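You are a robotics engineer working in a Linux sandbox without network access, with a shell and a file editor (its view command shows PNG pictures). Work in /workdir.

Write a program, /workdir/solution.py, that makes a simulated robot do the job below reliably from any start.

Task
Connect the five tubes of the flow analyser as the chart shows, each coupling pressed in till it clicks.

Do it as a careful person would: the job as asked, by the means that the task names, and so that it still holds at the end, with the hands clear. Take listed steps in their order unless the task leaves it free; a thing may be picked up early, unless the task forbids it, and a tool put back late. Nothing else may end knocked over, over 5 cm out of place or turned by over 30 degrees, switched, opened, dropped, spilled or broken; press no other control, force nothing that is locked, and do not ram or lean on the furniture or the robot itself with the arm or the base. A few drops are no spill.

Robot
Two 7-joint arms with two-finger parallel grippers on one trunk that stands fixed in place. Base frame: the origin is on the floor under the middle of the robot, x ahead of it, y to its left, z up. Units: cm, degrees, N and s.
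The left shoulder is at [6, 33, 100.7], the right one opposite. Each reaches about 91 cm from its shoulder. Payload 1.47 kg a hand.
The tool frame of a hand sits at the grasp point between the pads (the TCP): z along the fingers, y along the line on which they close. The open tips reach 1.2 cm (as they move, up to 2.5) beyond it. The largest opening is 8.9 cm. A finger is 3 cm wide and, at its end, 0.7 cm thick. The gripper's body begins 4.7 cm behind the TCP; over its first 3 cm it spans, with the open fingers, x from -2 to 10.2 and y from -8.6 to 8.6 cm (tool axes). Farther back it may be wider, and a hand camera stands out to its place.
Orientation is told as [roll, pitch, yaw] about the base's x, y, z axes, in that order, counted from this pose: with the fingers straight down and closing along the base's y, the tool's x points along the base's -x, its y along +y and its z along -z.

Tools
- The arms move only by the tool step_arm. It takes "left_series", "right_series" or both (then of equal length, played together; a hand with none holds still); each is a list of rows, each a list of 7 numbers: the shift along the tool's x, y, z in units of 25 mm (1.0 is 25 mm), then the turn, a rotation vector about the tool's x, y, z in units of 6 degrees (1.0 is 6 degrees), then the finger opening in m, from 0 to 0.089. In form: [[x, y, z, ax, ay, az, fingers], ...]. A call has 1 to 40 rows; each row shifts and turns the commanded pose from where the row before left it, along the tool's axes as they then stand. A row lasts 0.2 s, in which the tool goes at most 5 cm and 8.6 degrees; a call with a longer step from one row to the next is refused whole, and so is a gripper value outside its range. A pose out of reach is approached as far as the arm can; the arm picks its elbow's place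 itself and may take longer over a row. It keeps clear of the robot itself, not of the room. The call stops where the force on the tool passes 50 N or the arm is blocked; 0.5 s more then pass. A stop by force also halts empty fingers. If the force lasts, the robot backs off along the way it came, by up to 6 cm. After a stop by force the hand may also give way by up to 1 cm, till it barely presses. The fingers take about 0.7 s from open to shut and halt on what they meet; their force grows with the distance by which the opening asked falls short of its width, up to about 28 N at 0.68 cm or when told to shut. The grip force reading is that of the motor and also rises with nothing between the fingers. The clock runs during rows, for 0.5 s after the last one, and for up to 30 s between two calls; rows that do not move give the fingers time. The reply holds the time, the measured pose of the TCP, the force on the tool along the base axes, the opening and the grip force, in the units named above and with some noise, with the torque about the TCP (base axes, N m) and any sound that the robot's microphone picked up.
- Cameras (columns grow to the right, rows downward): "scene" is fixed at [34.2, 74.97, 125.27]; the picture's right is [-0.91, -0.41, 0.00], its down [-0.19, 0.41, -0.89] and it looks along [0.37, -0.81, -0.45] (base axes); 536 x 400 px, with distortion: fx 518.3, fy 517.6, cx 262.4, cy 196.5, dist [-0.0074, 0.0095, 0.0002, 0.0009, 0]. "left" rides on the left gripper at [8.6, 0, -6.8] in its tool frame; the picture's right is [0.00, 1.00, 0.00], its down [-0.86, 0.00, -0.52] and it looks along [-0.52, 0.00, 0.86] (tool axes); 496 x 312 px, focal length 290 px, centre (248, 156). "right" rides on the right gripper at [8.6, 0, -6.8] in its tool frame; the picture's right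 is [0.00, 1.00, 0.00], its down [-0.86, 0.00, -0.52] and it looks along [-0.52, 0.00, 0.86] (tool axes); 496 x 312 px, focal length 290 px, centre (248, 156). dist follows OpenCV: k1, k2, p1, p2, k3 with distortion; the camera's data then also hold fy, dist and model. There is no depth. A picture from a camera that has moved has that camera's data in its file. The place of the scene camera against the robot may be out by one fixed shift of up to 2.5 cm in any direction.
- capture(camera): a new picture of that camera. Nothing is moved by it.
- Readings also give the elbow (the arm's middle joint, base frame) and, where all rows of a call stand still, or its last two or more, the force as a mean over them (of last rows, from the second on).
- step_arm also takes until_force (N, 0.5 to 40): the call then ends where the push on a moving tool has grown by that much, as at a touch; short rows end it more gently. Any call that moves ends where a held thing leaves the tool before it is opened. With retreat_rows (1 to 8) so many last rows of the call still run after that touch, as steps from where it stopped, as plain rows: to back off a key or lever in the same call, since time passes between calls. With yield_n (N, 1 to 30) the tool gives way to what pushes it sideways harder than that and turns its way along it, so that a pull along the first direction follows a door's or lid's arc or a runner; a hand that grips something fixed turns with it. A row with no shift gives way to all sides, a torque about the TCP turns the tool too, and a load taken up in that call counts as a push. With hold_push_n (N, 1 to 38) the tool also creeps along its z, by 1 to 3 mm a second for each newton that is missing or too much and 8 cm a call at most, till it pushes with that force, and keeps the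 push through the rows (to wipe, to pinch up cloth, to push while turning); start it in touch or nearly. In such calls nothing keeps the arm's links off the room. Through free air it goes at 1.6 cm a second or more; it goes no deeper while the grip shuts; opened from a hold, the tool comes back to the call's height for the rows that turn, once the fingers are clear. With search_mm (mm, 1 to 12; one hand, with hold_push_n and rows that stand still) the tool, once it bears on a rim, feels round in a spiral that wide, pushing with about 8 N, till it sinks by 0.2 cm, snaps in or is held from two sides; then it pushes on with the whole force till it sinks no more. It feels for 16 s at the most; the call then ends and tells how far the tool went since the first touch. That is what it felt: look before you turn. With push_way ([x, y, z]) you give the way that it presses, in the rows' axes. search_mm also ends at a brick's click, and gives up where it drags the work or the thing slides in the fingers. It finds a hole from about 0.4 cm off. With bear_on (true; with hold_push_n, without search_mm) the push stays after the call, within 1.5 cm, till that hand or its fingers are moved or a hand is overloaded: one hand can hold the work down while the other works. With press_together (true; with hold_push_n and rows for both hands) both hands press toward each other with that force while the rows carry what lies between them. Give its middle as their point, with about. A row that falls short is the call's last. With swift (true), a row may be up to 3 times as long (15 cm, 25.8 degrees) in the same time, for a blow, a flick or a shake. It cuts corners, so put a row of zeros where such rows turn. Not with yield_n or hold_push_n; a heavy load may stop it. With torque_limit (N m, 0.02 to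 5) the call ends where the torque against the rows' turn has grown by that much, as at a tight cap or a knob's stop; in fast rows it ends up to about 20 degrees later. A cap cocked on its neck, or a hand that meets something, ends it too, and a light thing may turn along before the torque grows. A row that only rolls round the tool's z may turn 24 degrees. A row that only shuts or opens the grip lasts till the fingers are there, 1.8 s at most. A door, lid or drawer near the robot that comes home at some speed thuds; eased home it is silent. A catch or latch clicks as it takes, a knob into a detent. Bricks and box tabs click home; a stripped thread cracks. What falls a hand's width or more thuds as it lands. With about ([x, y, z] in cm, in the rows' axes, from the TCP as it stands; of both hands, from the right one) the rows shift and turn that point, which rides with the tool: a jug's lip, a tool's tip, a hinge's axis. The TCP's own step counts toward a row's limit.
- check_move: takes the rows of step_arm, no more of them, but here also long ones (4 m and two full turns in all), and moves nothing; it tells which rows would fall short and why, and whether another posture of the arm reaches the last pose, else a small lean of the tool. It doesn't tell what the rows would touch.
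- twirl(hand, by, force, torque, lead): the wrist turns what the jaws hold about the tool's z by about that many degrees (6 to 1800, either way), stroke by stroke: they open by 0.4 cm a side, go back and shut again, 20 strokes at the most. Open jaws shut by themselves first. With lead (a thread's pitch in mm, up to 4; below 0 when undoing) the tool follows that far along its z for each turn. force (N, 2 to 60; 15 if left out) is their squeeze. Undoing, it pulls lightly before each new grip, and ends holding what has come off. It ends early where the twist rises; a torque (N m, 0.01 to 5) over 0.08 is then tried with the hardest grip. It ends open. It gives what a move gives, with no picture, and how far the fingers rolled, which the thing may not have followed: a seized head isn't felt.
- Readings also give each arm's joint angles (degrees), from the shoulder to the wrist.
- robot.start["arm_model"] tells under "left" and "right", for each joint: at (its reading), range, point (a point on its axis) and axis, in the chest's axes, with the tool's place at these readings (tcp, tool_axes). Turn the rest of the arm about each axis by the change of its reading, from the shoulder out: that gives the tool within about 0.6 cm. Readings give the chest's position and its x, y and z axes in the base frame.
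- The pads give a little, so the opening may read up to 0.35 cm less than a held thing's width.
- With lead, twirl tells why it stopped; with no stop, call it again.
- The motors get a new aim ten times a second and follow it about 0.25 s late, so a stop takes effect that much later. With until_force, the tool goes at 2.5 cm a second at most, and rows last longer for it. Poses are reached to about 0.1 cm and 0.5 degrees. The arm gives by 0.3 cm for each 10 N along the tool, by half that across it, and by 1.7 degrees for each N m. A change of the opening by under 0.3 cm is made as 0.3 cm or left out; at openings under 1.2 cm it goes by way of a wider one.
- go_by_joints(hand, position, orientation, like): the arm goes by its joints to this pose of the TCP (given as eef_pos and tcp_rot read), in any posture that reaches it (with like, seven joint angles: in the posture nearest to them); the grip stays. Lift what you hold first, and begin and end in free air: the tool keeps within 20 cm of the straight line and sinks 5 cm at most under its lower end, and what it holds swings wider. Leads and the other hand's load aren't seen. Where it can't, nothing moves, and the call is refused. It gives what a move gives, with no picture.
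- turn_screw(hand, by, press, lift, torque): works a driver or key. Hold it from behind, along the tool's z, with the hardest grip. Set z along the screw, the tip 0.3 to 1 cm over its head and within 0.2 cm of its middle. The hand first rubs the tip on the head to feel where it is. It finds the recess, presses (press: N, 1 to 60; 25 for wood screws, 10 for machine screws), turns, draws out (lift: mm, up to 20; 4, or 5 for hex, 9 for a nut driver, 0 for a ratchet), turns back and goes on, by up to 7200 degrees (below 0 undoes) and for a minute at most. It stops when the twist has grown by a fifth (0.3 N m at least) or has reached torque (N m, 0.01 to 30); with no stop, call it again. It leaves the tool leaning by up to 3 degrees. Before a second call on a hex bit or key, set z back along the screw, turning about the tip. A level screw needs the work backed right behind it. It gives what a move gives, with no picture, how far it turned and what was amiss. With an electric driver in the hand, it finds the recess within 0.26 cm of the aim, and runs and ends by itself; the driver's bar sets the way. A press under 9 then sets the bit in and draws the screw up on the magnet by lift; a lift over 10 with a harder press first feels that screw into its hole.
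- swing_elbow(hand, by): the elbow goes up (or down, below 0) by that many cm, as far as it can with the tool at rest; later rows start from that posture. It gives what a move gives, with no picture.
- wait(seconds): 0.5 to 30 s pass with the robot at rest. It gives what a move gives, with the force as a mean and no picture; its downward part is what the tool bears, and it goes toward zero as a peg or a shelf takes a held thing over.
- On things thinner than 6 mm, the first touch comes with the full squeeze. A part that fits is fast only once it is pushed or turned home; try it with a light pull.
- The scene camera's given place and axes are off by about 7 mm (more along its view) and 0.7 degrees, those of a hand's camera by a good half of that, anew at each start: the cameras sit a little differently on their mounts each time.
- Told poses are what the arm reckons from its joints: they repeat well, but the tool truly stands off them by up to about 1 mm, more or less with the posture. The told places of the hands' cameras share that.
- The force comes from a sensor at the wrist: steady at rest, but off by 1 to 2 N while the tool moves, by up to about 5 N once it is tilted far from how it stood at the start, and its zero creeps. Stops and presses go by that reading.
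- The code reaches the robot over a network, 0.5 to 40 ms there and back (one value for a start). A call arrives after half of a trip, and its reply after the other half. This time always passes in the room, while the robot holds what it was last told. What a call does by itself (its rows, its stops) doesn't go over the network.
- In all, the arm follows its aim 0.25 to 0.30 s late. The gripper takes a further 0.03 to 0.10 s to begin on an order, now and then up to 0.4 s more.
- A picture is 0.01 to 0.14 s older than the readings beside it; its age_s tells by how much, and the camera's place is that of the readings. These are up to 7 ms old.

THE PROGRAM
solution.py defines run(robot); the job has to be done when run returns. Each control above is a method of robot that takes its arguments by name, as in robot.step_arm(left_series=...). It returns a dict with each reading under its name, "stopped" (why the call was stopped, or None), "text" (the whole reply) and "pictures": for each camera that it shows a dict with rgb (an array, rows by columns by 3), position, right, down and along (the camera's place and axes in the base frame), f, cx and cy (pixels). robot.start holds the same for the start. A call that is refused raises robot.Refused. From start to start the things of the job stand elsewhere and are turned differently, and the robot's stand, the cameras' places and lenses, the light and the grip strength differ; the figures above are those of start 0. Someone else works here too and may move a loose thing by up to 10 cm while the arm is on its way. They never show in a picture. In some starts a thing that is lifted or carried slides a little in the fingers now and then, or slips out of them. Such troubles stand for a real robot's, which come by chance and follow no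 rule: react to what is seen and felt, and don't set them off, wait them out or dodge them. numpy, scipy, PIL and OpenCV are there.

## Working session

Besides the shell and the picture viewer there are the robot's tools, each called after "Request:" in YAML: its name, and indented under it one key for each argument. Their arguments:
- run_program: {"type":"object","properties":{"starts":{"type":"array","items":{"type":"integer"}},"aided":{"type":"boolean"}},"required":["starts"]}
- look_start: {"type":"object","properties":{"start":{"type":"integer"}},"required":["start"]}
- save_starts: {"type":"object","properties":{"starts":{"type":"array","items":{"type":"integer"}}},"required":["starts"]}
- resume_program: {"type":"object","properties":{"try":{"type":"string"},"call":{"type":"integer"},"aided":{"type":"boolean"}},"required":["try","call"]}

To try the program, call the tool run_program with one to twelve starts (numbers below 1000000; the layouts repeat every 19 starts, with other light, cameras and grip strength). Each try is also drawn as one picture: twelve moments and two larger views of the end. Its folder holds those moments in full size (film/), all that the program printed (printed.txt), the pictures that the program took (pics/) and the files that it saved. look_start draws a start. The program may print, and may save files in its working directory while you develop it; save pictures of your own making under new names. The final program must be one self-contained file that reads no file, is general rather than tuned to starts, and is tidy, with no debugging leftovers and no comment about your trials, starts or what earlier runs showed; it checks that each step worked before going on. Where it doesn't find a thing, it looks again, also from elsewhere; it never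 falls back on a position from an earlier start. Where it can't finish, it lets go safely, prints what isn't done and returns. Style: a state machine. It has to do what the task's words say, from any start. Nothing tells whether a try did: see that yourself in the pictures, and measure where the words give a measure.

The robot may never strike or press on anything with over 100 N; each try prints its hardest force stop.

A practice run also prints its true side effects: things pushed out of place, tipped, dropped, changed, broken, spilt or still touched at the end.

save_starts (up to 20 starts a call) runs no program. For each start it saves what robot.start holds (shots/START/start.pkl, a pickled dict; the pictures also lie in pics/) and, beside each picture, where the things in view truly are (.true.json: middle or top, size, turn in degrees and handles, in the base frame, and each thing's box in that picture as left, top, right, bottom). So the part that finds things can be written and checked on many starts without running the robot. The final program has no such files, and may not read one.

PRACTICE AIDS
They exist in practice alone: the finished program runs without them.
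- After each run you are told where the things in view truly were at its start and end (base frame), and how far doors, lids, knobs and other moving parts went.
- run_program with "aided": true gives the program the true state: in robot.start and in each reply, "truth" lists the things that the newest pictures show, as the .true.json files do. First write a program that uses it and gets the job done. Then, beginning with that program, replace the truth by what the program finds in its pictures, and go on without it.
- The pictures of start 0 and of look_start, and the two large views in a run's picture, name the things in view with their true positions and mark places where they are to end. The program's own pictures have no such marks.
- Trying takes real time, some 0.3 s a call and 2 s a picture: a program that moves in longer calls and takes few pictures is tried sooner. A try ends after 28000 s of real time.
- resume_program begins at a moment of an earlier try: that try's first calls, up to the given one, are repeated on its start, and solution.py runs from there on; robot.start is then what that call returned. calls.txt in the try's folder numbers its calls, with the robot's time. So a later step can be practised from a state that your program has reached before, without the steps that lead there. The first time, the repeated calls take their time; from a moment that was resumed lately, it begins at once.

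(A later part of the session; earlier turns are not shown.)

```bash
cd /workdir && cat src/30_rig.py src/40_view.py
```

```text
# ---------------------------------------------------------------- moving

class Rig:
    """The robot: its readings, and moves that are checked against the room, the other arm and loose things."""

    MARGIN, LEAST_MARGIN = 3.5, 1.5

    def __init__(self, robot):
        self.robot, self.state = robot, robot.start
        chest = np.array(self.state["chest position"])
        self.arms = {h: Arm(self.state["arm_model"][h], chest, self.state["chest axes"]) for h in HANDS}
        self.asked = {h: min(8.9, self.width(h)) for h in HANDS}
        self.cameras = {h: Camera(h) for h in HANDS}
        self.random = np.random.default_rng(0)
        self.room = Room()
        self.room.put("trunk", [-20, -13, -100], [11, 13, 25], chest)
        self.loose = np.zeros((0, 4))

    def pose(self, hand):
        return np.array(self.state[hand + "_eef_pos"]), frame_from_angles(self.state[hand + "_tcp_rot"])

    def joints(self, hand, count=1):
        return np.tile(np.radians(self.state[hand + "_joint angles"]), (count, 1))

    def width(self, hand):
        return self.state[hand + "_gripper_width"]

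    def heard(self, sound):
        return sound in str(self.state.get("heard"))

    def balls(self, hand, q=None, opening=None):
        return self.arms[hand].balls(self.joints(hand) if q is None else q, self.asked[hand] if opening is None else opening)

    def room_gaps(self, hand, q, opening=None):
        return self.room.gaps(*self.balls(hand, q, opening))

    def link_gap(self, hand, q):
        """For each posture, the room that the arm has behind its hand."""
        centres, radii = self.balls(hand, q)
        count = len(Arm.LINK_RADII)
        return self.room.gaps(centres[:, :count], radii[:count]).min(axis=1)

    def gaps(self, hand, q):
        """For each posture, its distance from each box of the room, from the other arm and, last, from loose things."""
        balls = self.balls(hand, q)
        return np.column_stack([self.room.gaps(*balls), gap_between(balls, self.balls(OTHER[hand])),
                                gap_between(balls, (self.loose[:, :3], self.loose[:, 3])) + 2])

    def look(self, hand):
        picture = self.robot.capture(camera=hand)["pictures"][hand]
        return View(picture, self.cameras[hand], self.pose(hand), self.width(hand))

    def wait(self, seconds):
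        self.state = self.robot.wait(seconds=seconds)

    def still_rows(self, hand, count, **options):
        self.state = self.robot.step_arm(**{hand + "_series": [[0] * 6 + [self.asked[hand] / 100]] * count}, **options)

    def fingers(self, hand, opening):
        if opening != self.asked[hand]:
            self.asked[hand] = opening
            self.still_rows(hand, 2)

    def glide(self, goals, rolls=None, step=3.0, turn=0.12, **options):
        """Moves the hands in straight lines to their goals, in steps of this size. Tells whether they got there."""
        starts, rolls = {h: self.pose(h) for h in goals}, {**dict.fromkeys(HANDS, 0.0), **(rolls or {})}
        spans = [max(norm(goal[0] - starts[h][0]) / step,
                     (norm(turn_between(starts[h][1], goal[1] @ about(UP, -rolls[h]))) + abs(rolls[h])) / turn)
                 for h, goal in goals.items()]
        count = max(1, int(np.ceil(max(spans))))
        series = {}
        for hand, goal in goals.items():
            pos, frame = map(np.array, zip(*(between(starts[hand], goal, k / count, rolls[hand]) for k in range(count + 1))))
            to_tool = np.swapaxes(frame[:-1], 1, 2)
            shift = apply(to_tool, np.diff(pos, axis=0)) / 2.5
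            spin = apply(to_tool, turn_between(frame[:-1], frame[1:])) / np.radians(6)
            series[hand + "_series"] = np.column_stack([shift, spin, np.full(count, self.asked[hand] / 100)])
        for first in range(0, count, 40):
            self.state = self.robot.step_arm(**{k: v[first:first + 40].tolist() for k, v in series.items()}, **options)
            if self.state["stopped"] or "out of reach" in self.state["text"]:
                return False
        return all(self.is_at(h, goal) for h, goal in goals.items())

    def is_at(self, hand, goal):
        pos, frame = self.pose(hand)
        return norm(pos - goal[0]) < 0.7 and norm(turn_between(frame, goal[1])) < 0.06

    def glides(self, hand, goals, roll=0.0, count=8, alone=True):
        """The postures along straight moves from here to these goals, and a cost for each: infinite if it isn't clear."""
        arm = self.arms[hand]
        way, made = arm.follow(self.joints(hand, len(goals[0])), goals, count, roll)
        cost, heeded = np.full(len(made), np.inf), np.s_[:, :-1 if alone else -2]
        if made.any():
            now = self.gaps(hand, self.joints(hand))[heeded]
            gaps = self.gaps(hand, way[made].reshape(-1, 7))[heeded].reshape(made.sum(), count, -1)
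            clear = (gaps > np.minimum(self.LEAST_MARGIN, now - 0.3)).all(axis=(1, 2))
            strain = arm.strain(way[made])
            tight = np.maximum(0, self.MARGIN - gaps[:, count // 2:].min(axis=(1, 2)))
            cost[made] = np.where(clear, 4 * strain[:, -1] + 2 * strain.max(axis=1) + tight, np.inf)
        return way, cost

    def withdraw(self, hand, distance):
        """Draws the hand back along its fingers, as far as it can up to this distance."""
        pos, frame = self.pose(hand)
        shifts = distance * (self.random.normal(0, 0.2, (60, 3)) - frame[:, 2]) * self.random.uniform(0.3, 1, (60, 1))
        shifts[0] = -distance * frame[:, 2]
        _, cost = self.glides(hand, (pos + shifts, frame), count=3)
        if cost.min() < np.inf:
            self.glide({hand: (pos + shifts[np.argmin(cost + norm(shifts - shifts[0]))], frame)})

    def reach(self, hand, pos, frame, cost):
        """Takes the hand through free air to the best of these poses. Tells whether it could."""
        q, index = self.arms[hand].postures(pos, frame)
        gap = self.gaps(hand, q).min(axis=1)
        total = cost[index] + 4 * self.arms[hand].strain(q) + 0.4 * norm(q - self.joints(hand))
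        total += 0.3 * np.maximum(0, self.MARGIN + 4 - gap)
        return any(self.travel(hand, q[i]) for i in [i for i in np.argsort(total) if gap[i] > self.MARGIN][:6])

    def route(self, hand, goal):
        """Postures that lead clear of everything from the present one to the goal, or None."""
        arm, start = self.arms[hand], self.joints(hand)[0]
        needed = np.minimum(self.MARGIN, self.gaps(hand, np.array([start, goal])).min(axis=0) - 0.15)

        def clear(a, b):
            way = np.linspace(a, b, 3 + int(np.abs(b - a) @ [14, 14, 10, 10, 6, 6, 3]))
            return (self.gaps(hand, way) > needed).all()

        if clear(start, goal):
            return [goal]
        ahead, behind = [], []
        for spread in (0.15, 0.3, 0.5, 0.8):
            vias = start + self.random.uniform(0, 1, (150, 1)) * (goal - start)
            vias = np.clip(vias + self.random.normal(0, spread, vias.shape), arm.low + 0.1, arm.high - 0.1)
            vias = vias[(self.gaps(hand, vias) > needed + 1).all(axis=1)]
            for via in sorted(vias, key=lambda v: norm(v - start) + norm(v - goal))[:50]:
                first, second = clear(start, via), clear(via, goal)
                if first and second:
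                    return [via, goal]
                ahead += [via] * int(first)
                behind += [via] * int(second)
        pairs = sorted(itertools.product(ahead, behind), key=lambda pair: norm(pair[0] - pair[1]))
        return next(([a, b, goal] for a, b in pairs[:100] if clear(a, b)), None)

    def travel(self, hand, goal):
        """Takes the arm to this posture by its joints. Tells whether there was a way."""
        way = self.route(hand, goal)
        return way is not None and all(self.swing(hand, q) for q in way)

    def swing(self, hand, goal, depth=0):
        """One straight move of the joints, halved where the tool would sweep too wide or the robot declines."""
        start = self.joints(hand)[0]
        pos, frame, _, _ = self.arms[hand].forward(np.linspace(start, goal, 13))
        sag = min(pos[0, 2], pos[-1, 2]) - pos[:, 2].min()
        if depth == 3 or (segment_distance(pos, pos[0], pos[-1]).max() < 12 and sag < 3):
            try:
                self.state = self.robot.go_by_joints(hand=hand, position=pos[-1].tolist(), like=np.degrees(goal).tolist(),
                                                     orientation=angles_from_frame(frame[-1]).tolist())
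            except self.robot.Refused:
                if depth == 3:
                    return False
            else:
                if self.state["stopped"]:
                    raise Setback(f"the {hand} arm was stopped on its way")
                return True
        return all(self.swing(hand, q, depth + 1) for q in ((start + goal) / 2, goal))

    def look_from(self, hand, eye, target, scatter=4.0):
        """A view of the target from near this eye, or None."""
        count = 120
        shifts = self.random.normal(0, scatter, (count, 3)) * self.random.uniform(0, 1.5, (count, 1))
        swings = self.random.normal(0, 0.4, count)
        poses = camera_pose(eye + shifts, target, heading(swings) + 0.3 * UP)
        return self.look(hand) if self.reach(hand, *poses, norm(shifts) / 2 + np.abs(swings)) else None

    def look_round(self, hand, target, distance, earlier):
        """A view of the target from this distance and from another side than the earlier views, or None."""
        count = 200
        rise = self.random.uniform(0.05, 0.9, count)[:, None]
        sides = bearing(self.arms[hand].shoulder - target) + self.random.uniform(-1.1, 1.1, count)
        ways = np.cos(rise) * heading(sides) + np.sin(rise) * UP
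        eyes = target + distance * ways
        cost = np.zeros(count)
        for view in earlier:
            cost += 25 * np.maximum(0, 0.6 - norm(ways - unit(view.eye - target)))
        centres, radii = self.balls(OTHER[hand])
        sight = np.linspace(target + 4 * ways, eyes, 10, axis=1)
        cost += 3 * np.maximum(0, 3 - gap_between((sight, np.zeros(10)), (centres[0], radii)))
        poses = camera_pose(eyes, target - 0.12 * distance * UP, UP)
        return self.look(hand) if self.reach(hand, *poses, cost) else None

    def park(self, hand):
        """Takes the hand out of the way, high up beside the robot's chest."""
        home = self.arms[hand].shoulder + [36, -4 * SIDE[hand], 10]
        if norm(self.pose(hand)[0] - home) > 8:
            shifts = self.random.normal(0, 3, (60, 3))
            frames = frame_from(self.random.normal(0, 0.2, (60, 3)) + [0.7, 0, -0.7], UP)
            if not self.reach(hand, home + shifts, frames, norm(shifts) / 2):
                raise Setback(f"the {hand} hand can't get out of the way")

# ---------------------------------------------------------------- pictures

HUES = {"red": (-20, 12), "orange": (12, 34), "yellow": (34, 70), "green": (100, 175), "blue": (219, 255)}


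class Camera:
    """What has been learnt of a hand's camera: its colour cast, and how it sits on its mount (shift, turn)."""

    def __init__(self, hand):
        self.hand, self.gains, self.mount = hand, None, np.zeros(6)

    def balanced(self, rgb):
        rgb = rgb.astype(np.float32)
        if self.gains is None:
            grey = rgb[(rgb.min(axis=2) > 40) & (rgb.max(axis=2) < 245)]
            self.gains = 120 / np.median(grey) / np.median(grey / grey.mean(axis=1, keepdims=True), axis=0)
        return (rgb * self.gains / 255).astype(np.float32)


class View:
    """One picture of a hand's camera, with its place and its colours sorted."""

    def __init__(self, picture, camera, tool, opening):
        self.camera, self.tool, self.opening = camera, tool, opening
        self.told_eye = np.array(picture["position"], float)
        axes = np.column_stack([picture["right"], picture["down"], picture["along"]])
        self.told_axes = Rotation.from_matrix(axes).as_matrix()
        self.focal, self.centre = picture["f"], np.array([picture["cx"], picture["cy"]]) - 0.5
        self.rgb = camera.balanced(picture["rgb"])
        self.grey = self.rgb.mean(axis=2)
        self.size = np.array(self.grey.shape[::-1])
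        hue, saturation, value = cv2.split(cv2.cvtColor(cv2.GaussianBlur(self.rgb, (0, 0), 0.6), cv2.COLOR_RGB2HSV))
        hue = (hue + 60) % 360 - 60
        self.chroma = saturation * value
        vivid = (saturation > 0.22) & (self.chroma > 0.075)
        vivid &= self.chroma > 0.45 * cv2.dilate(self.chroma, np.ones((3, 3)))
        self.masks = {c: vivid & (hue >= low) & (hue < high) for c, (low, high) in HUES.items()}
        red, yellow = (cv2.dilate(cv2.erode(self.masks[c].astype(np.uint8), np.ones((2, 2))), np.ones((7, 7)))
                       for c in ("red", "yellow"))
        self.masks["orange"] &= red & yellow == 0
        self.vivid = np.any(list(self.masks.values()), axis=0)
        self.cache = {}
        self.settle()
        self.fingers = self.finger_mask().astype(np.float32)

    def settle(self):
        """Takes over the camera's present calibration."""
        self.eye = self.told_eye + self.told_axes @ self.camera.mount[:3]
        self.axes = self.told_axes @ rotation(self.camera.mount[3:])

    def project(self, points):
        local = (points - self.eye) @ self.axes
        depth = np.maximum(local[..., 2], 1e-3)
        return local[..., :2] / depth[..., None] * self.focal + self.centre, depth

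    def rays(self, pixels):
        flat = (np.asarray(pixels, float) - self.centre) / self.focal
        return np.concatenate([flat, np.ones_like(flat[..., :1])], axis=-1) @ self.axes.T

    def on_level(self, pixels, level):
        rays = self.rays(pixels)
        return self.eye + rays * ((level - self.eye[2]) / np.minimum(rays[..., 2], -1e-3))[..., None]

    def shows(self, pixels):
        return ((pixels > 1) & (pixels < self.size - 2)).all(axis=-1)

    @staticmethod
    def sample(image, pixels):
        flat = pixels.reshape(-1, 2)
        return ndimage.map_coordinates(image, flat.T[::-1], order=1, mode="nearest").reshape(pixels.shape[:-1])

    def ridges(self, colour):
        """Maps of the depth inside this colour's mask, of nearness to its middle line, and of where it could hide."""
        if colour not in self.cache:
            mask = self.masks[colour].astype(np.uint8)
            inside = cv2.distanceTransform(mask, cv2.DIST_L2, 5)
            smooth = cv2.GaussianBlur(inside, (0, 0), 1.1)
            middle = smooth / np.maximum(cv2.dilate(smooth, np.ones((5, 5))), 0.3)
            covered = cv2.dilate((self.vivid & (mask == 0)).astype(np.uint8), np.ones((3, 3)))
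            self.cache[colour] = cv2.dilate(inside, np.ones((3, 3))), middle, np.maximum(covered, self.fingers)
        return self.cache[colour]

    def edges(self, colour):
        """A map of how far each pixel lies outside this colour's mask, below 0 inside it."""
        if ("edges", colour) not in self.cache:
            mask = self.masks[colour].astype(np.uint8)
            inside, outside = (cv2.distanceTransform(m, cv2.DIST_L2, 5) for m in (mask, 1 - mask))
            self.cache["edges", colour] = cv2.GaussianBlur(np.minimum(outside, 99) - inside + mask - 0.5, (0, 0), 0.7)
        return self.cache["edges", colour]

    def finger_mask(self, margin=0.35):
        """The pixels that the hand's own fingers hide."""
        mask, pad = np.zeros(self.grey.shape, np.uint8), self.opening / 2
        knuckle = 5.2 + 0.45 * self.opening
        parts = [((FINGER_TIP, pad + 0.65), (1.3, pad + 0.65)), ((1.4, pad + 1.4), (-1.5, pad + 1.6)),
                 ((-1.2, pad + 2.2), (-4.0, knuckle))]
        for side, part in itertools.product((-1, 1), parts):
            corners = [(x * (1.5 + margin), side * y, z + margin)
                       for z, outer in part for x in (-1, 1) for y in (pad - margin, outer + margin)]
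            pixels, _ = self.project(self.tool[0] + np.array(corners) @ self.tool[1].T)
            cv2.fillConvexPoly(mask, cv2.convexHull(np.clip(pixels, -2000, 2000).astype(np.int32)), 1)
        return (mask > 0) & (cv2.dilate((self.grey < 0.27).astype(np.uint8), np.ones((5, 5))) > 0)
```

```bash
cd /workdir && cat src/45_analyser.py src/50_tubes.py
```

```text
# ---------------------------------------------------------------- the analyser

def dark_spots(view, level):
    """The pixels at which the view shows a small dark spot on a plain bright ground at this level."""
    scale, low, high = 8, np.array([40.0, -60.0]), np.array([95.0, 50.0])
    x, y = np.meshgrid(*(np.arange(a, b, 1 / scale) for a, b in zip(low, high)), indexing="ij")
    pixels = view.project(np.stack([x, y, np.full_like(x, level)], axis=-1))[0].astype(np.float32)
    flat = cv2.GaussianBlur(cv2.remap(view.grey, pixels, None, cv2.INTER_LINEAR), (0, 0), 0.9)
    ring = cv2.circle(np.zeros((15, 15), np.uint8), (7, 7), 7, 1, 1)
    dimmest, brightest = cv2.erode(flat, ring), cv2.dilate(flat, ring)
    peaks = (flat == cv2.erode(flat, np.ones((9, 9)))) & (dimmest > 0.45)
    peaks &= (dimmest - flat > 0.07) & (dimmest - flat > 0.6 * (brightest - dimmest))
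    spots = []
    for row, column in np.argwhere(peaks[6:-6, 6:-6]) + 6:
        near = np.s_[row - 5:row + 6, column - 5:column + 6]
        weight = np.maximum(0, 0.7 * dimmest[row, column] + 0.3 * flat[row, column] - flat[near])
        spots.append((pixels[near] * weight[..., None]).sum(axis=(0, 1)) / weight.sum())
    spots = np.array(spots, float).reshape(-1, 2)
    return spots[view.sample(view.chroma, spots) < 0.12]


def rows_of_ten(marks, shortest, longest):
    """Rows of ten evenly spaced places, left to right, on which six or more of these level marks lie.

    Gives for each row its places and the index of the mark at each place, or -1.
    """
    rows = {}
    for a, b in itertools.permutations(marks, 2):
        step = b - a
        if not (shortest < norm(step) < longest and -step[1] > 0.8 * norm(step)):
            continue
        for tolerance in (0.15, 0.1, 0.07):
            places = np.round((marks - a) @ step / (step @ step))
            near = norm(marks - a - places[:, None] * step) < tolerance * norm(step)
            near = np.flatnonzero(near & (np.abs(places) < 10))
            if len(set(places[near])) < 2:
                break
            step, a = np.polyfit(places[near], marks[near], 1)
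        at = dict(zip(places[near], near))
        for first in range(-9, 1):
            index = tuple(at.get(first + k, -1) for k in range(10))
            if index.count(-1) <= 4:
                rows[index] = a + (first + np.arange(10))[:, None] * step
    return [(places, np.array(index)) for index, places in rows.items()]


def scaled_row(view, places, pitch):
    """The middle and the turn of a row with this pitch that the view shows at these places."""
    step = places[1] - places[0]
    return view.eye + (places.mean(axis=0) - view.eye) * pitch / norm(step), wrap(bearing(step) + np.pi / 2)


def find_analyser(view):
    """The analyser as this view shows it: a row of ten ports with the blue band behind it. None if it doesn't."""
    level = view.eye[2] - 40
    blue = (view.rgb[..., 2] - view.rgb[..., 0] > 0.06).astype(float)
    band = np.array([[u, v, 0] for u in (4.2, 4.8, 5.4) for v in np.linspace(-19.5, 19.5, 118)])
    best, found = 0.0, None
    for places, index in rows_of_ten(view.on_level(dark_spots(view, level), level), 3, 5):
        analyser = Analyser(*scaled_row(view, places, PORT_PITCH))
        pixels, _ = view.project(analyser.to_base(band))
        share = view.sample(blue, pixels).mean()
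        score = share + 0.01 * (index >= 0).sum()
        if view.shows(pixels).all() and share > 0.25 and score > best:
            best, found = score, analyser
    return found


def read_chart(view):
    """The ports of each colour, read off the chart's row of dots, and that row's middle and turn. None if unclear."""
    radius = 0.62 * view.focal / 36
    ring = 2.0 * radius * heading(np.linspace(0, 2 * np.pi, 24, endpoint=False))[:, :2]
    pixels, colours = [], []
    for colour, mask in view.masks.items():
        inside = cv2.GaussianBlur(cv2.distanceTransform(mask.astype(np.uint8), cv2.DIST_L2, 5), (0, 0), 1.0)
        peaks = np.argwhere((inside == cv2.dilate(inside, np.ones((9, 9)))) & (inside > 0.45 * radius))[:, ::-1]
        for pixel in peaks[view.sample(mask.astype(float), peaks[:, None] + ring).mean(axis=1) < 0.25]:
            pixels.append(pixel)
            colours.append(colour)
    if len(pixels) < 10:
        return None
    for places, index in rows_of_ten(view.on_level(np.array(pixels), view.eye[2] - 25), 2.5, 5.5):
        ports = {c: tuple(k for k in range(10) if index[k] >= 0 and colours[index[k]] == c) for c in COLOURS}
        if all(len(pair) == 2 for pair in ports.values()):
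            return (ports, *scaled_row(view, places, CHART_PITCH))
    return None


def finger_tip_pixel(views):
    """Where one camera's views with shut fingers show the near edge of their tips, or None."""
    dark = np.max([v.grey for v in views], axis=0) < 0.3
    _, labels = cv2.connectedComponents(cv2.morphologyEx(dark.astype(np.uint8), cv2.MORPH_CLOSE, np.ones((1, 9))))
    fingers = (labels == labels[-30, labels.shape[1] // 2]) & (labels > 0)
    rows = np.flatnonzero(fingers.sum(axis=1) > 18)
    if not len(rows) or fingers[rows[0] + 3:rows[0] + 9].sum(axis=1).max() > 50:
        return None
    return np.array([np.nonzero(fingers[rows[0] + 3:rows[0] + 9])[1].mean(), rows[0] - 0.5])


class Analyser:
    """Where the analyser stands. Its ports also serve as the marks by which the cameras are calibrated."""

    def __init__(self, middle, turn):
        self.middle, self.turn = middle, turn

    @property
    def axes(self):
        return rotation([0, 0, self.turn])

    def to_base(self, local):
        return self.middle + np.asarray(local, float) @ self.axes.T

    def to_local(self, points):
        return (points - self.middle) @ self.axes

    def furnish(self, room):
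        for name, (low, high) in FIXTURES.items():
            room.put(name, low, high, self.middle, self.axes)

    def sightings(self, view, gate):
        """The numbers of the ports that the view shows, and their pixels."""
        spots = dark_spots(view, self.middle[2])
        if not len(spots):
            return np.zeros(0, int), spots
        apart = norm(self.to_base(PORTS)[:, None] - view.on_level(spots, self.middle[2]))
        seen = np.flatnonzero(apart.min(axis=1) < gate)
        return seen, spots[apart.argmin(axis=1)[seen]]

    def offset(self, view):
        """How far off their known places the view shows the ports."""
        seen, pixels = self.sightings(view, 0.7)
        if len(seen) < 2:
            return np.zeros(3)
        return np.median(view.on_level(pixels, self.middle[2]) - self.to_base(PORTS[seen]), axis=0)

    def calibrate(self, views):
        """Fits the analyser's place and the cameras' mounts to the ports and finger tips in these views."""
        cameras = list(dict.fromkeys(v.camera for v in views))
        shut = [[v for v in views if v.camera is c and v.opening < 0.2] for c in cameras]
        tips = [(group[0], finger_tip_pixel(group)) for group in shut if len(group) > 1]
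        tips = [(view, pixel) for view, pixel in tips if pixel is not None]
        spread = np.tile([0.3, 0.3, 0.3, 0.006, 0.006, 0.006], len(cameras))
        count = 4 + len(spread)

        def errors(x, sightings):
            self.middle, self.turn = x[:3], x[3]
            for camera, mount in zip(cameras, x[4:count].reshape(-1, 6)):
                camera.mount = mount
            out, ports = [x[4:count] / spread, x[count:] / 0.06], self.to_base(PORTS)
            for view, slack, (seen, pixels) in zip(views, x[count:].reshape(-1, 3), sightings):
                view.settle()
                out.append((view.project(ports[seen] + slack)[0] - pixels).ravel() / 0.3)
            for view, pixel in tips:
                out.append((view.project(view.tool[0] + view.tool[1] @ [1.5, 0, FINGER_TIP - 0.05])[0] - pixel) / 1.2)
            return np.concatenate(out)

        x = np.concatenate([self.middle, [self.turn], *(c.mount for c in cameras), np.zeros(3 * len(views))])
        for gate in (1.6, 0.5):
            sightings = [self.sightings(view, gate) for view in views]
            x = least_squares(errors, x, args=(sightings,), loss="soft_l1", f_scale=2, x_scale="jac", max_nfev=20).x
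            errors(x, sightings)


def put_chart(room, middle, turn):
    room.put("chart", *CHART_BOARD, middle, rotation([0, 0, turn]) @ rotation([0, CHART_LEAN, 0]))


# ---------------------------------------------------------------- tubes

def votes(view, colour, points, room):
    """For each point: up to 1 if the view shows the colour's middle line there, -1 if it shows none, 0 if it can't."""
    _, middle, covered = view.ridges(colour)
    pixels, _ = view.project(points)
    shown = view.shows(pixels)
    vote = np.zeros(shown.shape)
    vote[shown] = 2 * view.sample(middle, pixels[shown]) - 1
    against = vote < 0
    excused = view.sample(covered, pixels[against]) > 0.3
    for name in ("case", "left rail", "right rail", "pump", "heater and cell"):
        excused |= room.hides(name, view.eye, points[against])
    vote[against] *= np.where(excused, 0.05, 1)
    return vote


def triangulate(views, colour, room, low, high):
    """Points between two levels at which the views agree on this colour, how thick it is there, and how sure."""
    found = [np.zeros((0, 5))]
    for view in views:
        pixels = np.argwhere(view.masks[colour] & (view.ridges(colour)[1] > 0.88))[:, ::-1]
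        _, depth = view.project(view.on_level(pixels, low))
        _, keep = np.unique(np.round(pixels * depth[:, None] / view.focal / 0.25), axis=0, return_index=True)
        pixels = pixels[keep]
        if not len(pixels):
            continue
        levels = np.arange(low, min(high, view.eye[2] - 5), 0.14)
        points = view.on_level(pixels[:, None], levels)
        score = -0.02 * (levels - low) - 3.0 * (room.distances(points, ["case", "left rail", "right rail"]).min(-1) < -0.1)
        for other in views:
            if norm(other.eye - view.eye) > 3:
                score += votes(other, colour, points, room)
        best = score.argmax(axis=1)
        points, score = points[np.arange(len(best)), best], score.max(axis=1)
        points, score = points[score > 0.5], score[score > 0.5]
        radii = []
        for other in views:
            at, depth = other.project(points)
            radius = (other.sample(other.ridges(colour)[0], at) - 0.5) * depth / other.focal
            radii.append(np.where(other.shows(at) & (radius > 0), radius, 0))
        found.append(np.column_stack([points, np.sort(radii, axis=0)[-2], score]))
    found = np.vstack(found)
    found = found[room.distances(found[:, :3], ["chart"])[:, 0] > 0.9]
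    return found[:, :3], found[:, 3], found[:, 4]


def groups(points, link):
    """A label for each point, the same for points that steps no longer than link join."""
    return connected_components(sparse.csr_matrix(norm(points[:, None] - points) < link), directed=False)[1]


class Tube:
    """One tube as some views show it: points along it, points of its couplings, and how they hang together."""

    def __init__(self, views, colour, room, low, high):
        self.colour = colour
        points, radii, score = triangulate(views, colour, room, low, high)
        sure = score > min(1.2, 0.7 * (len(views) - 1) - 0.1)
        points, thick = points[sure], radii[sure] > 0.5
        self.bodies = [body for body in self.clusters(self.thinned(points[thick]), 0.8) if len(body) >= 4][:2]
        self.body_points = np.vstack([np.zeros((0, 3)), *self.bodies])
        points = self.thinned(points)
        if self.bodies and len(points):
            points = points[cKDTree(self.body_points).query(points)[0] > 0.95]
        self.points = np.vstack([np.zeros((0, 3)), *(part for part in self.clusters(points, 0.8) if len(part) >= 4)])
        self.apart = norm(self.points[:, None] - self.points)
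        self.along = self.apart
        if len(self.points):
            bridges = minimum_spanning_tree(self.apart).toarray()
            self.along = dijkstra(np.maximum(bridges * (bridges < 6), self.apart * (self.apart < 0.75)), directed=False)

    @staticmethod
    def thinned(points):
        """The points that aren't strays, each drawn to the middle of its neighbours, about 0.3 cm apart."""
        near = norm(points[:, None] - points) < 0.5
        count = near.sum(axis=1)
        points = ((near @ points) / np.maximum(count, 1)[:, None])[count >= 3]
        return points[np.unique(np.round(points / 0.3), axis=0, return_index=True)[1]]

    @staticmethod
    def clusters(points, link):
        if not len(points):
            return []
        labels = groups(points, link)
        return sorted((points[labels == k] for k in set(labels)), key=len, reverse=True)

    def root(self, body):
        """The index of the point at which the tube leaves this coupling."""
        near = self.apart < 1.3
        lopsided = norm(near @ self.points / near.sum(axis=1)[:, None] - self.points)
        return np.argmin(np.abs(norm(self.points - body.mean(axis=0)) - SPIGOT_REACH) - 3 * lopsided)

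    def tangent(self, index):
        """The tube's direction at this point, and how far it strays from a straight line there."""
        near = self.points[self.apart[index] < 1.4]
        if len(near) < 6:
            return UP, np.inf
        _, spread, axes = np.linalg.svd(near - near.mean(axis=0), full_matrices=False)
        return axes[0], norm(spread[1:]) / np.sqrt(len(near))

    def balls(self):
        return np.vstack([np.insert(self.points, 3, TUBE_RADIUS, axis=1), np.insert(self.body_points, 3, 0.6, axis=1)])

    def farthest(self, index):
        """The point that lies farthest along the tube from this one."""
        return self.points[np.argmax(np.where(np.isfinite(self.along[index]), self.along[index], self.apart[index]))]

    def passes(self, port):
        """Whether the tube lies on this port or close by it."""
        return (segment_distance(self.balls()[:, :3], port, port + 3 * UP) < 1.6).any()

    def covers(self, other):
        """The places at which this tube lies on the other one."""
        mine, theirs = self.balls()[:, :3], other.balls()[:, :3]
        offset = mine[:, None] - theirs
        close = norm(offset[..., :2]) < 0.6
        crossing = np.flatnonzero(close.any(axis=1))
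        if not len(crossing):
            return []
        labels = groups(mine[crossing], 1.2)
        places = [crossing[labels == k] for k in set(labels)]
        return [mine[at].mean(axis=0) for at in places if np.median(offset[at][close[at]][:, 2]) > 0]


class Pinch:
    """A way to take a tube between the finger tips."""

    OPENING = 1.7

    def __init__(self, tube, index, point, pose, cost, from_end, toward_end):
        self.tube, self.index, self.point, self.pose, self.cost, self.from_end = tube, index, point, pose, cost, from_end
        self.in_tool = (point - pose[0]) @ pose[1]
        self.near_side = 1.0 if toward_end @ pose[1][:, 0] > 0 else -1.0

    @property
    def shallow(self):
        """Whether the finger tips only just reach past the tube, so that they have to feel for the ground."""
        return self.in_tool[2] > FINGER_TIP - 0.5

    def offset(self, view):
        """How far to the side of its known place the view shows the tube, or None if it doesn't show it there."""
        shifts = np.linspace(-1.2, 1.2, 49)
        near = self.tube.points[self.tube.apart[self.index] < 2]
        pixels, _ = view.project(near + shifts[:, None, None] * self.pose[1][:, 1])
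        score = view.sample(view.ridges(self.tube.colour)[1], pixels).mean(axis=1) - 0.1 * np.abs(shifts)
        return shifts[score.argmax()] * self.pose[1][:, 1] if score.max() > 0.4 else None


def pinch_frames(tangent):
    """Tool frames whose fingers close across this tangent, and a cost for each."""
    level = unit(tangent * [1, 1, 0])
    slope = np.arctan2(tangent[2], norm(tangent[:2]))
    frames, costs = [], []
    for side, yaw, pitch, roll in itertools.product((1, -1), (0, -0.45, 0.45), (0, -0.25, 0.25, -0.55, 0.55),
                                                    (0, -0.16, 0.16, -0.45, 0.45)):
        frames.append((side, yaw, pitch, roll))
        costs.append(2.5 * abs(yaw) + 1.5 * abs(roll) + 0.8 * abs(pitch) + 1.5 * (pitch + side * slope) ** 2)
    side, yaw, pitch, roll = np.array(frames).T
    upright = frame_from(-UP, heading(bearing(level) + yaw) * side[:, None])
    return upright @ rotation(np.outer(roll, [1, 0, 0])) @ rotation(np.outer(pitch, [0, 1, 0])), np.array(costs)


def pinches(tube, ends, clutter, room):
    """The pinches on this tube that the hand has room for, the best first: near a free end, and with nothing else in them.

    ends are the tube's free couplings; clutter holds the points and radii of all other loose things.
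    """
    roots = [tube.root(body) for body in ends]
    from_end = tube.along[roots].min(axis=0) + 0.3 if roots else np.full(len(tube.points), 12.0)
    balls = hand_balls(Pinch.OPENING)
    found, taken = [], []
    for index in np.argsort(np.abs(from_end - 6.5)):
        tangent, stray = tube.tangent(index)
        if from_end[index] < 3.5 or stray > 0.3 or abs(tangent[2]) > 0.85 or (tube.apart[index, taken] < 0.9).any():
            continue
        taken.append(index)
        point = tube.points[index].copy()
        above_ground = room.distances(point, GROUNDS).min()
        flat = above_ground < 0.45 and room.distances(point - 0.5 * UP, GROUNDS).min() < 0
        if flat:
            point[2] += TUBE_RADIUS - above_ground
        frames, cost = pinch_frames(tangent)
        depths = np.array([0.9, 0.7, 0.55, 0.4, 0.28, 0.17])
        lowest = -np.sign(np.round(frames[:, 2, 0], 2))[:, None] * frames[:, :, 0] * (above_ground < 1)
        pos = point - 1.1 * lowest[:, None] + (depths[:, None] - FINGER_TIP) * frames[:, None, :, 2]
        gaps = room.gaps(place_balls(balls, pos, frames[:, None]), balls[:, 3])
        fits = (gaps > [-0.12 if name == "table" or flat and name in GROUNDS else 0.3 for name in room.boxes]).all(axis=2)
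        deepest = fits.argmax(axis=1)
        pos, gaps = pos[np.arange(len(pos)), deepest], gaps[np.arange(len(pos)), deepest]

        own = np.vstack([np.insert(tube.points[tube.along[index] > 2.6], 3, TUBE_RADIUS, axis=1),
                         np.insert(tube.body_points, 3, BODY_RADIUS, axis=1), clutter])
        own = own[norm(own[:, :3] - point) < 9]
        local = np.einsum("fpi,fij->fpj", own[:, :3] - pos[:, None], frames)
        outer = Pinch.OPENING / 2 + np.interp(local[..., 2], [-2, 1.3, 1.4], [2.4, 1.3, 0.65])
        outside = np.max([np.abs(local[..., 0]) - 1.5, np.abs(local[..., 1]) - outer, local[..., 2] - FINGER_TIP], axis=0)
        crowding = (outside - own[:, 3]).min(axis=1, initial=1.0)

        cost += 8 * np.maximum(0, 0.5 - crowding) + 4 * stray + 1.2 * (0.9 - depths[deepest])
        cost += 2 * np.maximum(0, 1 - np.delete(gaps, list(room.boxes).index("table"), axis=1).min(axis=1))
        cost += np.interp(from_end[index], [3.5, 5, 8, 10, 12, 30], [2, 0, 0, 1, 4, 5])
        behind = tube.points[np.argmin(np.where(tube.apart[index] < 1.5, from_end, np.inf))] - tube.points[index]
        found += [Pinch(tube, index, point, (pos[k], frames[k]), cost[k], from_end[index], behind)
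                  for k in np.flatnonzero(fits.any(axis=1) & (crowding > -0.5))]
    return sorted(found, key=lambda pinch: pinch.cost)
```

```bash
cd /workdir && cat src/55_couplings.py
```

```text
# ---------------------------------------------------------------- couplings
# A coupling's pose is the middle of its body and a frame: z the way its pin points, x the way its spigot does.

GOOD_FIT = 0.72


def outline(middle, axis, eye):
    """Points on the outline of a coupling's body as the eye sees it, and a weight for each."""
    along = ((eye - middle) * axis).sum(-1, keepdims=True)
    across = eye - middle - along * axis
    edge = np.arccos(np.minimum(1, BODY_RADIUS / (norm(across) + 1e-9)))[..., None]
    arc, ones = np.linspace(-0.9, 0.9, 10), np.ones(10)
    flank = np.minimum(1, edge / 0.8) * ones
    angles, levels, weights = [], [], []
    for end in (-1, 1):
        facing = end * along > BODY_HALF
        angles += [np.where(facing, np.pi + arc * (np.pi - edge), arc * edge), end * edge * ones]
        levels += [end * ones, arc]
        weights += [np.where(facing, 1, flank), flank]
    angles, levels, weights = (np.concatenate(part, axis=-1) for part in (angles, levels, weights))
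    first, axis = unit(across)[..., None, :], axis[..., None, :]
    rim = np.cos(angles)[..., None] * first + np.sin(angles)[..., None] * np.cross(axis, first)
    return middle[..., None, :] + BODY_HALF * levels[:, None] * axis + BODY_RADIUS * rim, weights


def misfits(view, colour, middle, axis, slack=0.0):
    """How many pixels the points of the body's outline lie outside the colour's edge, and a weight for each."""
    points, weights = outline(middle, axis, view.eye)
    pixels = view.project(points)[0] + slack
    return view.sample(view.edges(colour), pixels), weights * view.shows(pixels) * (1 - view.sample(view.fingers, pixels))


def fit_body(views, colour, guess, spread):
    """The pose near the guess whose outline fits the views, and the share of the outline that fits in each.

    spread tells how far off the guess may be: along its x, y and z, and round its x and y.
    """
    spread = np.concatenate([spread, np.full(2 * len(views) - 2, 1.5)])

    def pose(x):
        return guess[0] + guess[1] @ x[:3], guess[1] @ rotation([x[3], x[4], 0])

    def measure(x):
        middle, frame = pose(x)
        slacks = np.append(x[5:], [0, 0]).reshape(-1, 2)
        return np.array([misfits(v, colour, middle, frame[:, 2], s) for v, s in zip(views, slacks)]).swapaxes(0, 1)

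    def errors(x, weights, scale):
        off = measure(x)[0] / scale
        return np.concatenate([(0.7 * weights * np.sign(off) * np.sqrt(np.log1p(off ** 2))).ravel(), x / spread])

    x = np.zeros(len(spread))
    for scale in (2.5, 1.0):
        x = least_squares(errors, x, args=(measure(x)[1], scale), x_scale=spread, max_nfev=15, ftol=1e-3).x
    off, weights = measure(x)
    whole = np.array([outline(pose(x)[0], pose(x)[1][:, 2], view.eye)[1].sum() for view in views])
    return pose(x), (weights * (np.abs(off) < 1.3)).sum(axis=1) / np.maximum(weights.sum(axis=1), 0.7 * whole)


def pin_evidence(view, colour, coupling):
    """From 1, where the view shows that the pin is at the end the pose has it at, to -1, where it is at the other."""
    middle, axis = coupling[0], coupling[1][:, 2]
    way = unit(view.eye - middle)
    end, side, facing = np.sign(way @ axis), unit(np.cross(way, axis)), abs(way @ axis)
    face, _ = view.project(middle + end * BODY_HALF * axis + [0.1 * end * axis, 0.5 * side, -0.5 * side])
    if not view.shows(face).all() or view.sample(view.edges(colour), face[1:]).min() > 0.5:
        return 0.0
    centre, *flanks = view.sample(view.chroma, face)
    on_face = end * np.clip((0.7 - centre / max(flanks)) / 0.25, -1, 1)
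    lengths = BODY_HALF + np.linspace(0.6, 1.0, 4)
    strips = middle + np.array([lengths, -lengths])[..., None, None] * axis + np.linspace(-0.6, 0.6, 7)[:, None] * side
    grey = view.sample(view.grey, view.project(strips)[0]).mean(axis=1)
    stub = np.abs(grey[:, 2:5, None] - grey[:, None, [0, 6]]).min(axis=2).max(axis=1) / grey.mean(axis=1)
    in_profile = np.clip((stub[0] - stub[1]) / 0.15, -1, 1)
    return on_face * np.interp(facing, [0.25, 0.6], [0, 1]) + in_profile * np.interp(facing, [0.4, 0.7], [0.5, 0])


def oriented(views, colour, coupling):
    """The coupling's pose, turned end for end if need be, and with its x where the views show its pale spigot."""
    middle, axis = coupling[0], coupling[1][:, 2]
    if sum(pin_evidence(v, colour, coupling) for v in views) < 0:
        axis = -axis
    frames = frame_from(axis, UP) @ about(UP, np.linspace(-np.pi, np.pi, 72, endpoint=False))
    ways = frames[:, :, 0]
    score = 0.1 * ways[:, 2]
    for view in views:
        spigot, tube = (view.project(middle - SPIGOT_OFFSET * axis + ways[:, None] * reach[:, None])[0]
                        for reach in (np.linspace(0.8, 1.15, 3), np.linspace(1.5, 1.9, 3)))
        in_front = np.clip(3 * ways @ unit(view.eye - middle), 0, 1)
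        notch = np.clip(view.sample(view.edges(colour), spigot) + 1.5, 0, 1).mean(axis=1)
        rooted = np.clip(1.5 - view.sample(view.edges(colour), tube), 0, 1).mean(axis=1)
        hidden = 1 - np.clip(3 * ways @ unit(view.eye - middle) + 2, 0, 1)
        score += view.shows(spigot).all() * (np.maximum(notch, 0.9 * hidden) * (1 + 0.3 * in_front) + rooted)
    return middle, frames[ndimage.uniform_filter1d(score, 5, mode="wrap").argmax()]


def find_couplings(views, colour, low, high):
    """The couplings of this colour that the views show between two corners, each with the number of views that fit it."""
    grid = np.stack(np.meshgrid(*(np.arange(a, b, 0.35) for a, b in zip(low, high))), axis=-1).reshape(-1, 3)
    depths = []
    for view in views:
        pixels, distance = view.project(grid)
        inside = -view.sample(view.edges(colour), pixels) * distance / view.focal
        shown = view.shows(pixels) & (view.sample(view.fingers, pixels) < 0.5)
        depths.append(np.clip(inside, -0.3, 0.6) * (shown & (inside < 1.2)))
    solid = (np.array(depths) > 0.4).sum(axis=0) >= 2
    grid, score = grid[solid], np.sum(depths, axis=0)[solid]
    rise = np.linspace(0, 1, 150)[:, None]
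    axes = np.repeat(np.sqrt(1 - rise ** 2) * heading(2.4 * np.arange(150)) - rise * UP, 5, axis=0)
    shifts = axes * np.tile(np.linspace(-1, 1, 5), 150)[:, None]
    found = []
    for _ in range(3):
        if not len(grid):
            break
        near = norm(grid - grid[score.argmax()]) < 2.8
        middles = grid[near & (score > 0.7 * score.max())].mean(axis=0) + shifts
        grid, score = grid[~near], score[~near]
        tried = [misfits(v, colour, middles, axes) for v in views]
        cost = sum((weights * (np.minimum(np.abs(off), 6) - 3)).sum(axis=1) for off, weights in tried)
        fits = []
        while len(fits) < 3 and not any(np.min(shares) > GOOD_FIT for _, shares in fits):
            best = cost.argmin()
            cost[np.abs(axes @ axes[best]) > 0.88] = np.inf
            fits.append(fit_body(views, colour, (middles[best], frame_from(axes[best], UP)), [1, 1, 1, 0.5, 0.5]))
        coupling, shares = max(fits, key=lambda fit: fit[1].sum())
        if np.sum(shares > GOOD_FIT) >= 2:
            found.append((oriented(views, colour, coupling), np.sum(shares > GOOD_FIT)))
    return found


def shows_coupling(views, colour, place):
    """Whether two or more of the views show something of this colour and as thick as a coupling at this place."""
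    depths = [-v.sample(v.edges(colour), pixels) * distance / v.focal * v.shows(pixels)
              for v in views for pixels, distance in [v.project(place[None])]]
    return np.sum(np.array(depths) > 0.35) >= 2


def grip_pose(coupling, slant, skew=0.0):
    """The tool pose that holds a coupling by its top end, the fingers slanting from its axis toward its spigot."""
    middle, frame = coupling
    fingers = frame @ about(UP, skew) @ about(Y, slant)
    tips = middle + (1 - np.sin(slant))[..., None] * frame[..., 2]
    return tips - apply(fingers, [-0.5, 0, FINGER_TIP]), fingers


def upright(port, height, ways):
    """The poses of a coupling with its pin's tip this high over the port and its spigot heading these ways."""
    return np.tile(port + (height + TIP_OFFSET) * UP, (len(ways), 1)), frame_from(-UP, heading(ways))


class Load:
    """A coupling in a hand, with its pose in the tool frame."""

    def __init__(self, hand, colour, port, tool, coupling):
        self.hand, self.colour, self.port = hand, colour, port
        self.keep(tool, coupling)

    def keep(self, tool, coupling):
        middle, axis = (coupling[0] - tool[0]) @ tool[1], coupling[1][:, 2] @ tool[1]
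        self.middle, self.frame = middle, frame_from(axis * [1, 0, 1], X)

    def coupling(self, tool):
        return tool[0] + tool[1] @ self.middle, tool[1] @ self.frame

    def tool(self, coupling):
        frame = coupling[1] @ self.frame.T
        return coupling[0] - apply(frame, self.middle), frame

    def measure(self, view):
        """Corrects the pose by a view of this hand's camera. Gives the share of the outline that fits."""
        coupling, shares = fit_body([view], self.colour, self.coupling(view.tool), [0.5, 0.15, 0.3, 0.005, 0.06])
        self.keep(view.tool, coupling)
        return shares[0]


class Hold:
    """A tube between the finger tips of a hand, with its free ends hanging from them."""

    BEND = 3.5

    def __init__(self, hand, colour, point, ends, anchor, tether):
        """point is the pinch in the tool frame; ends holds each free end's side (along the tool's x) and length."""
        self.hand, self.colour, self.point, self.ends, self.anchor, self.tether = hand, colour, point, ends, anchor, tether

    def pinch(self, tool):
        return tool[0] + apply(tool[1], self.point)

    def bend(self, tool, end):
        """The point below which this end hangs, and a frame that turns as the end does."""
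        way = self.ends[end][0] * tool[1][..., 0]
        return self.pinch(tool) + self.BEND * way, tipping(way, -UP) @ tool[1]

    def hanging(self, tool, end):
        """About where this end's coupling hangs."""
        return self.bend(tool, end)[0] - self.ends[end][1] * UP

    def swung(self, coupling, start, goals):
        """Where the first end's coupling comes to hang as the hand goes from start to each goal."""
        (a, first), (b, second) = self.bend(start, 0), self.bend(goals, 0)
        turn = second @ first.T
        return b + apply(turn, coupling[0] - a), turn @ coupling[1]

    def slack(self, tools):
        """How much farther from the plugged end the hand may go."""
        return np.full(len(tools[0]), 99.0) if self.anchor is None else self.tether - norm(self.pinch(tools) - self.anchor)
```

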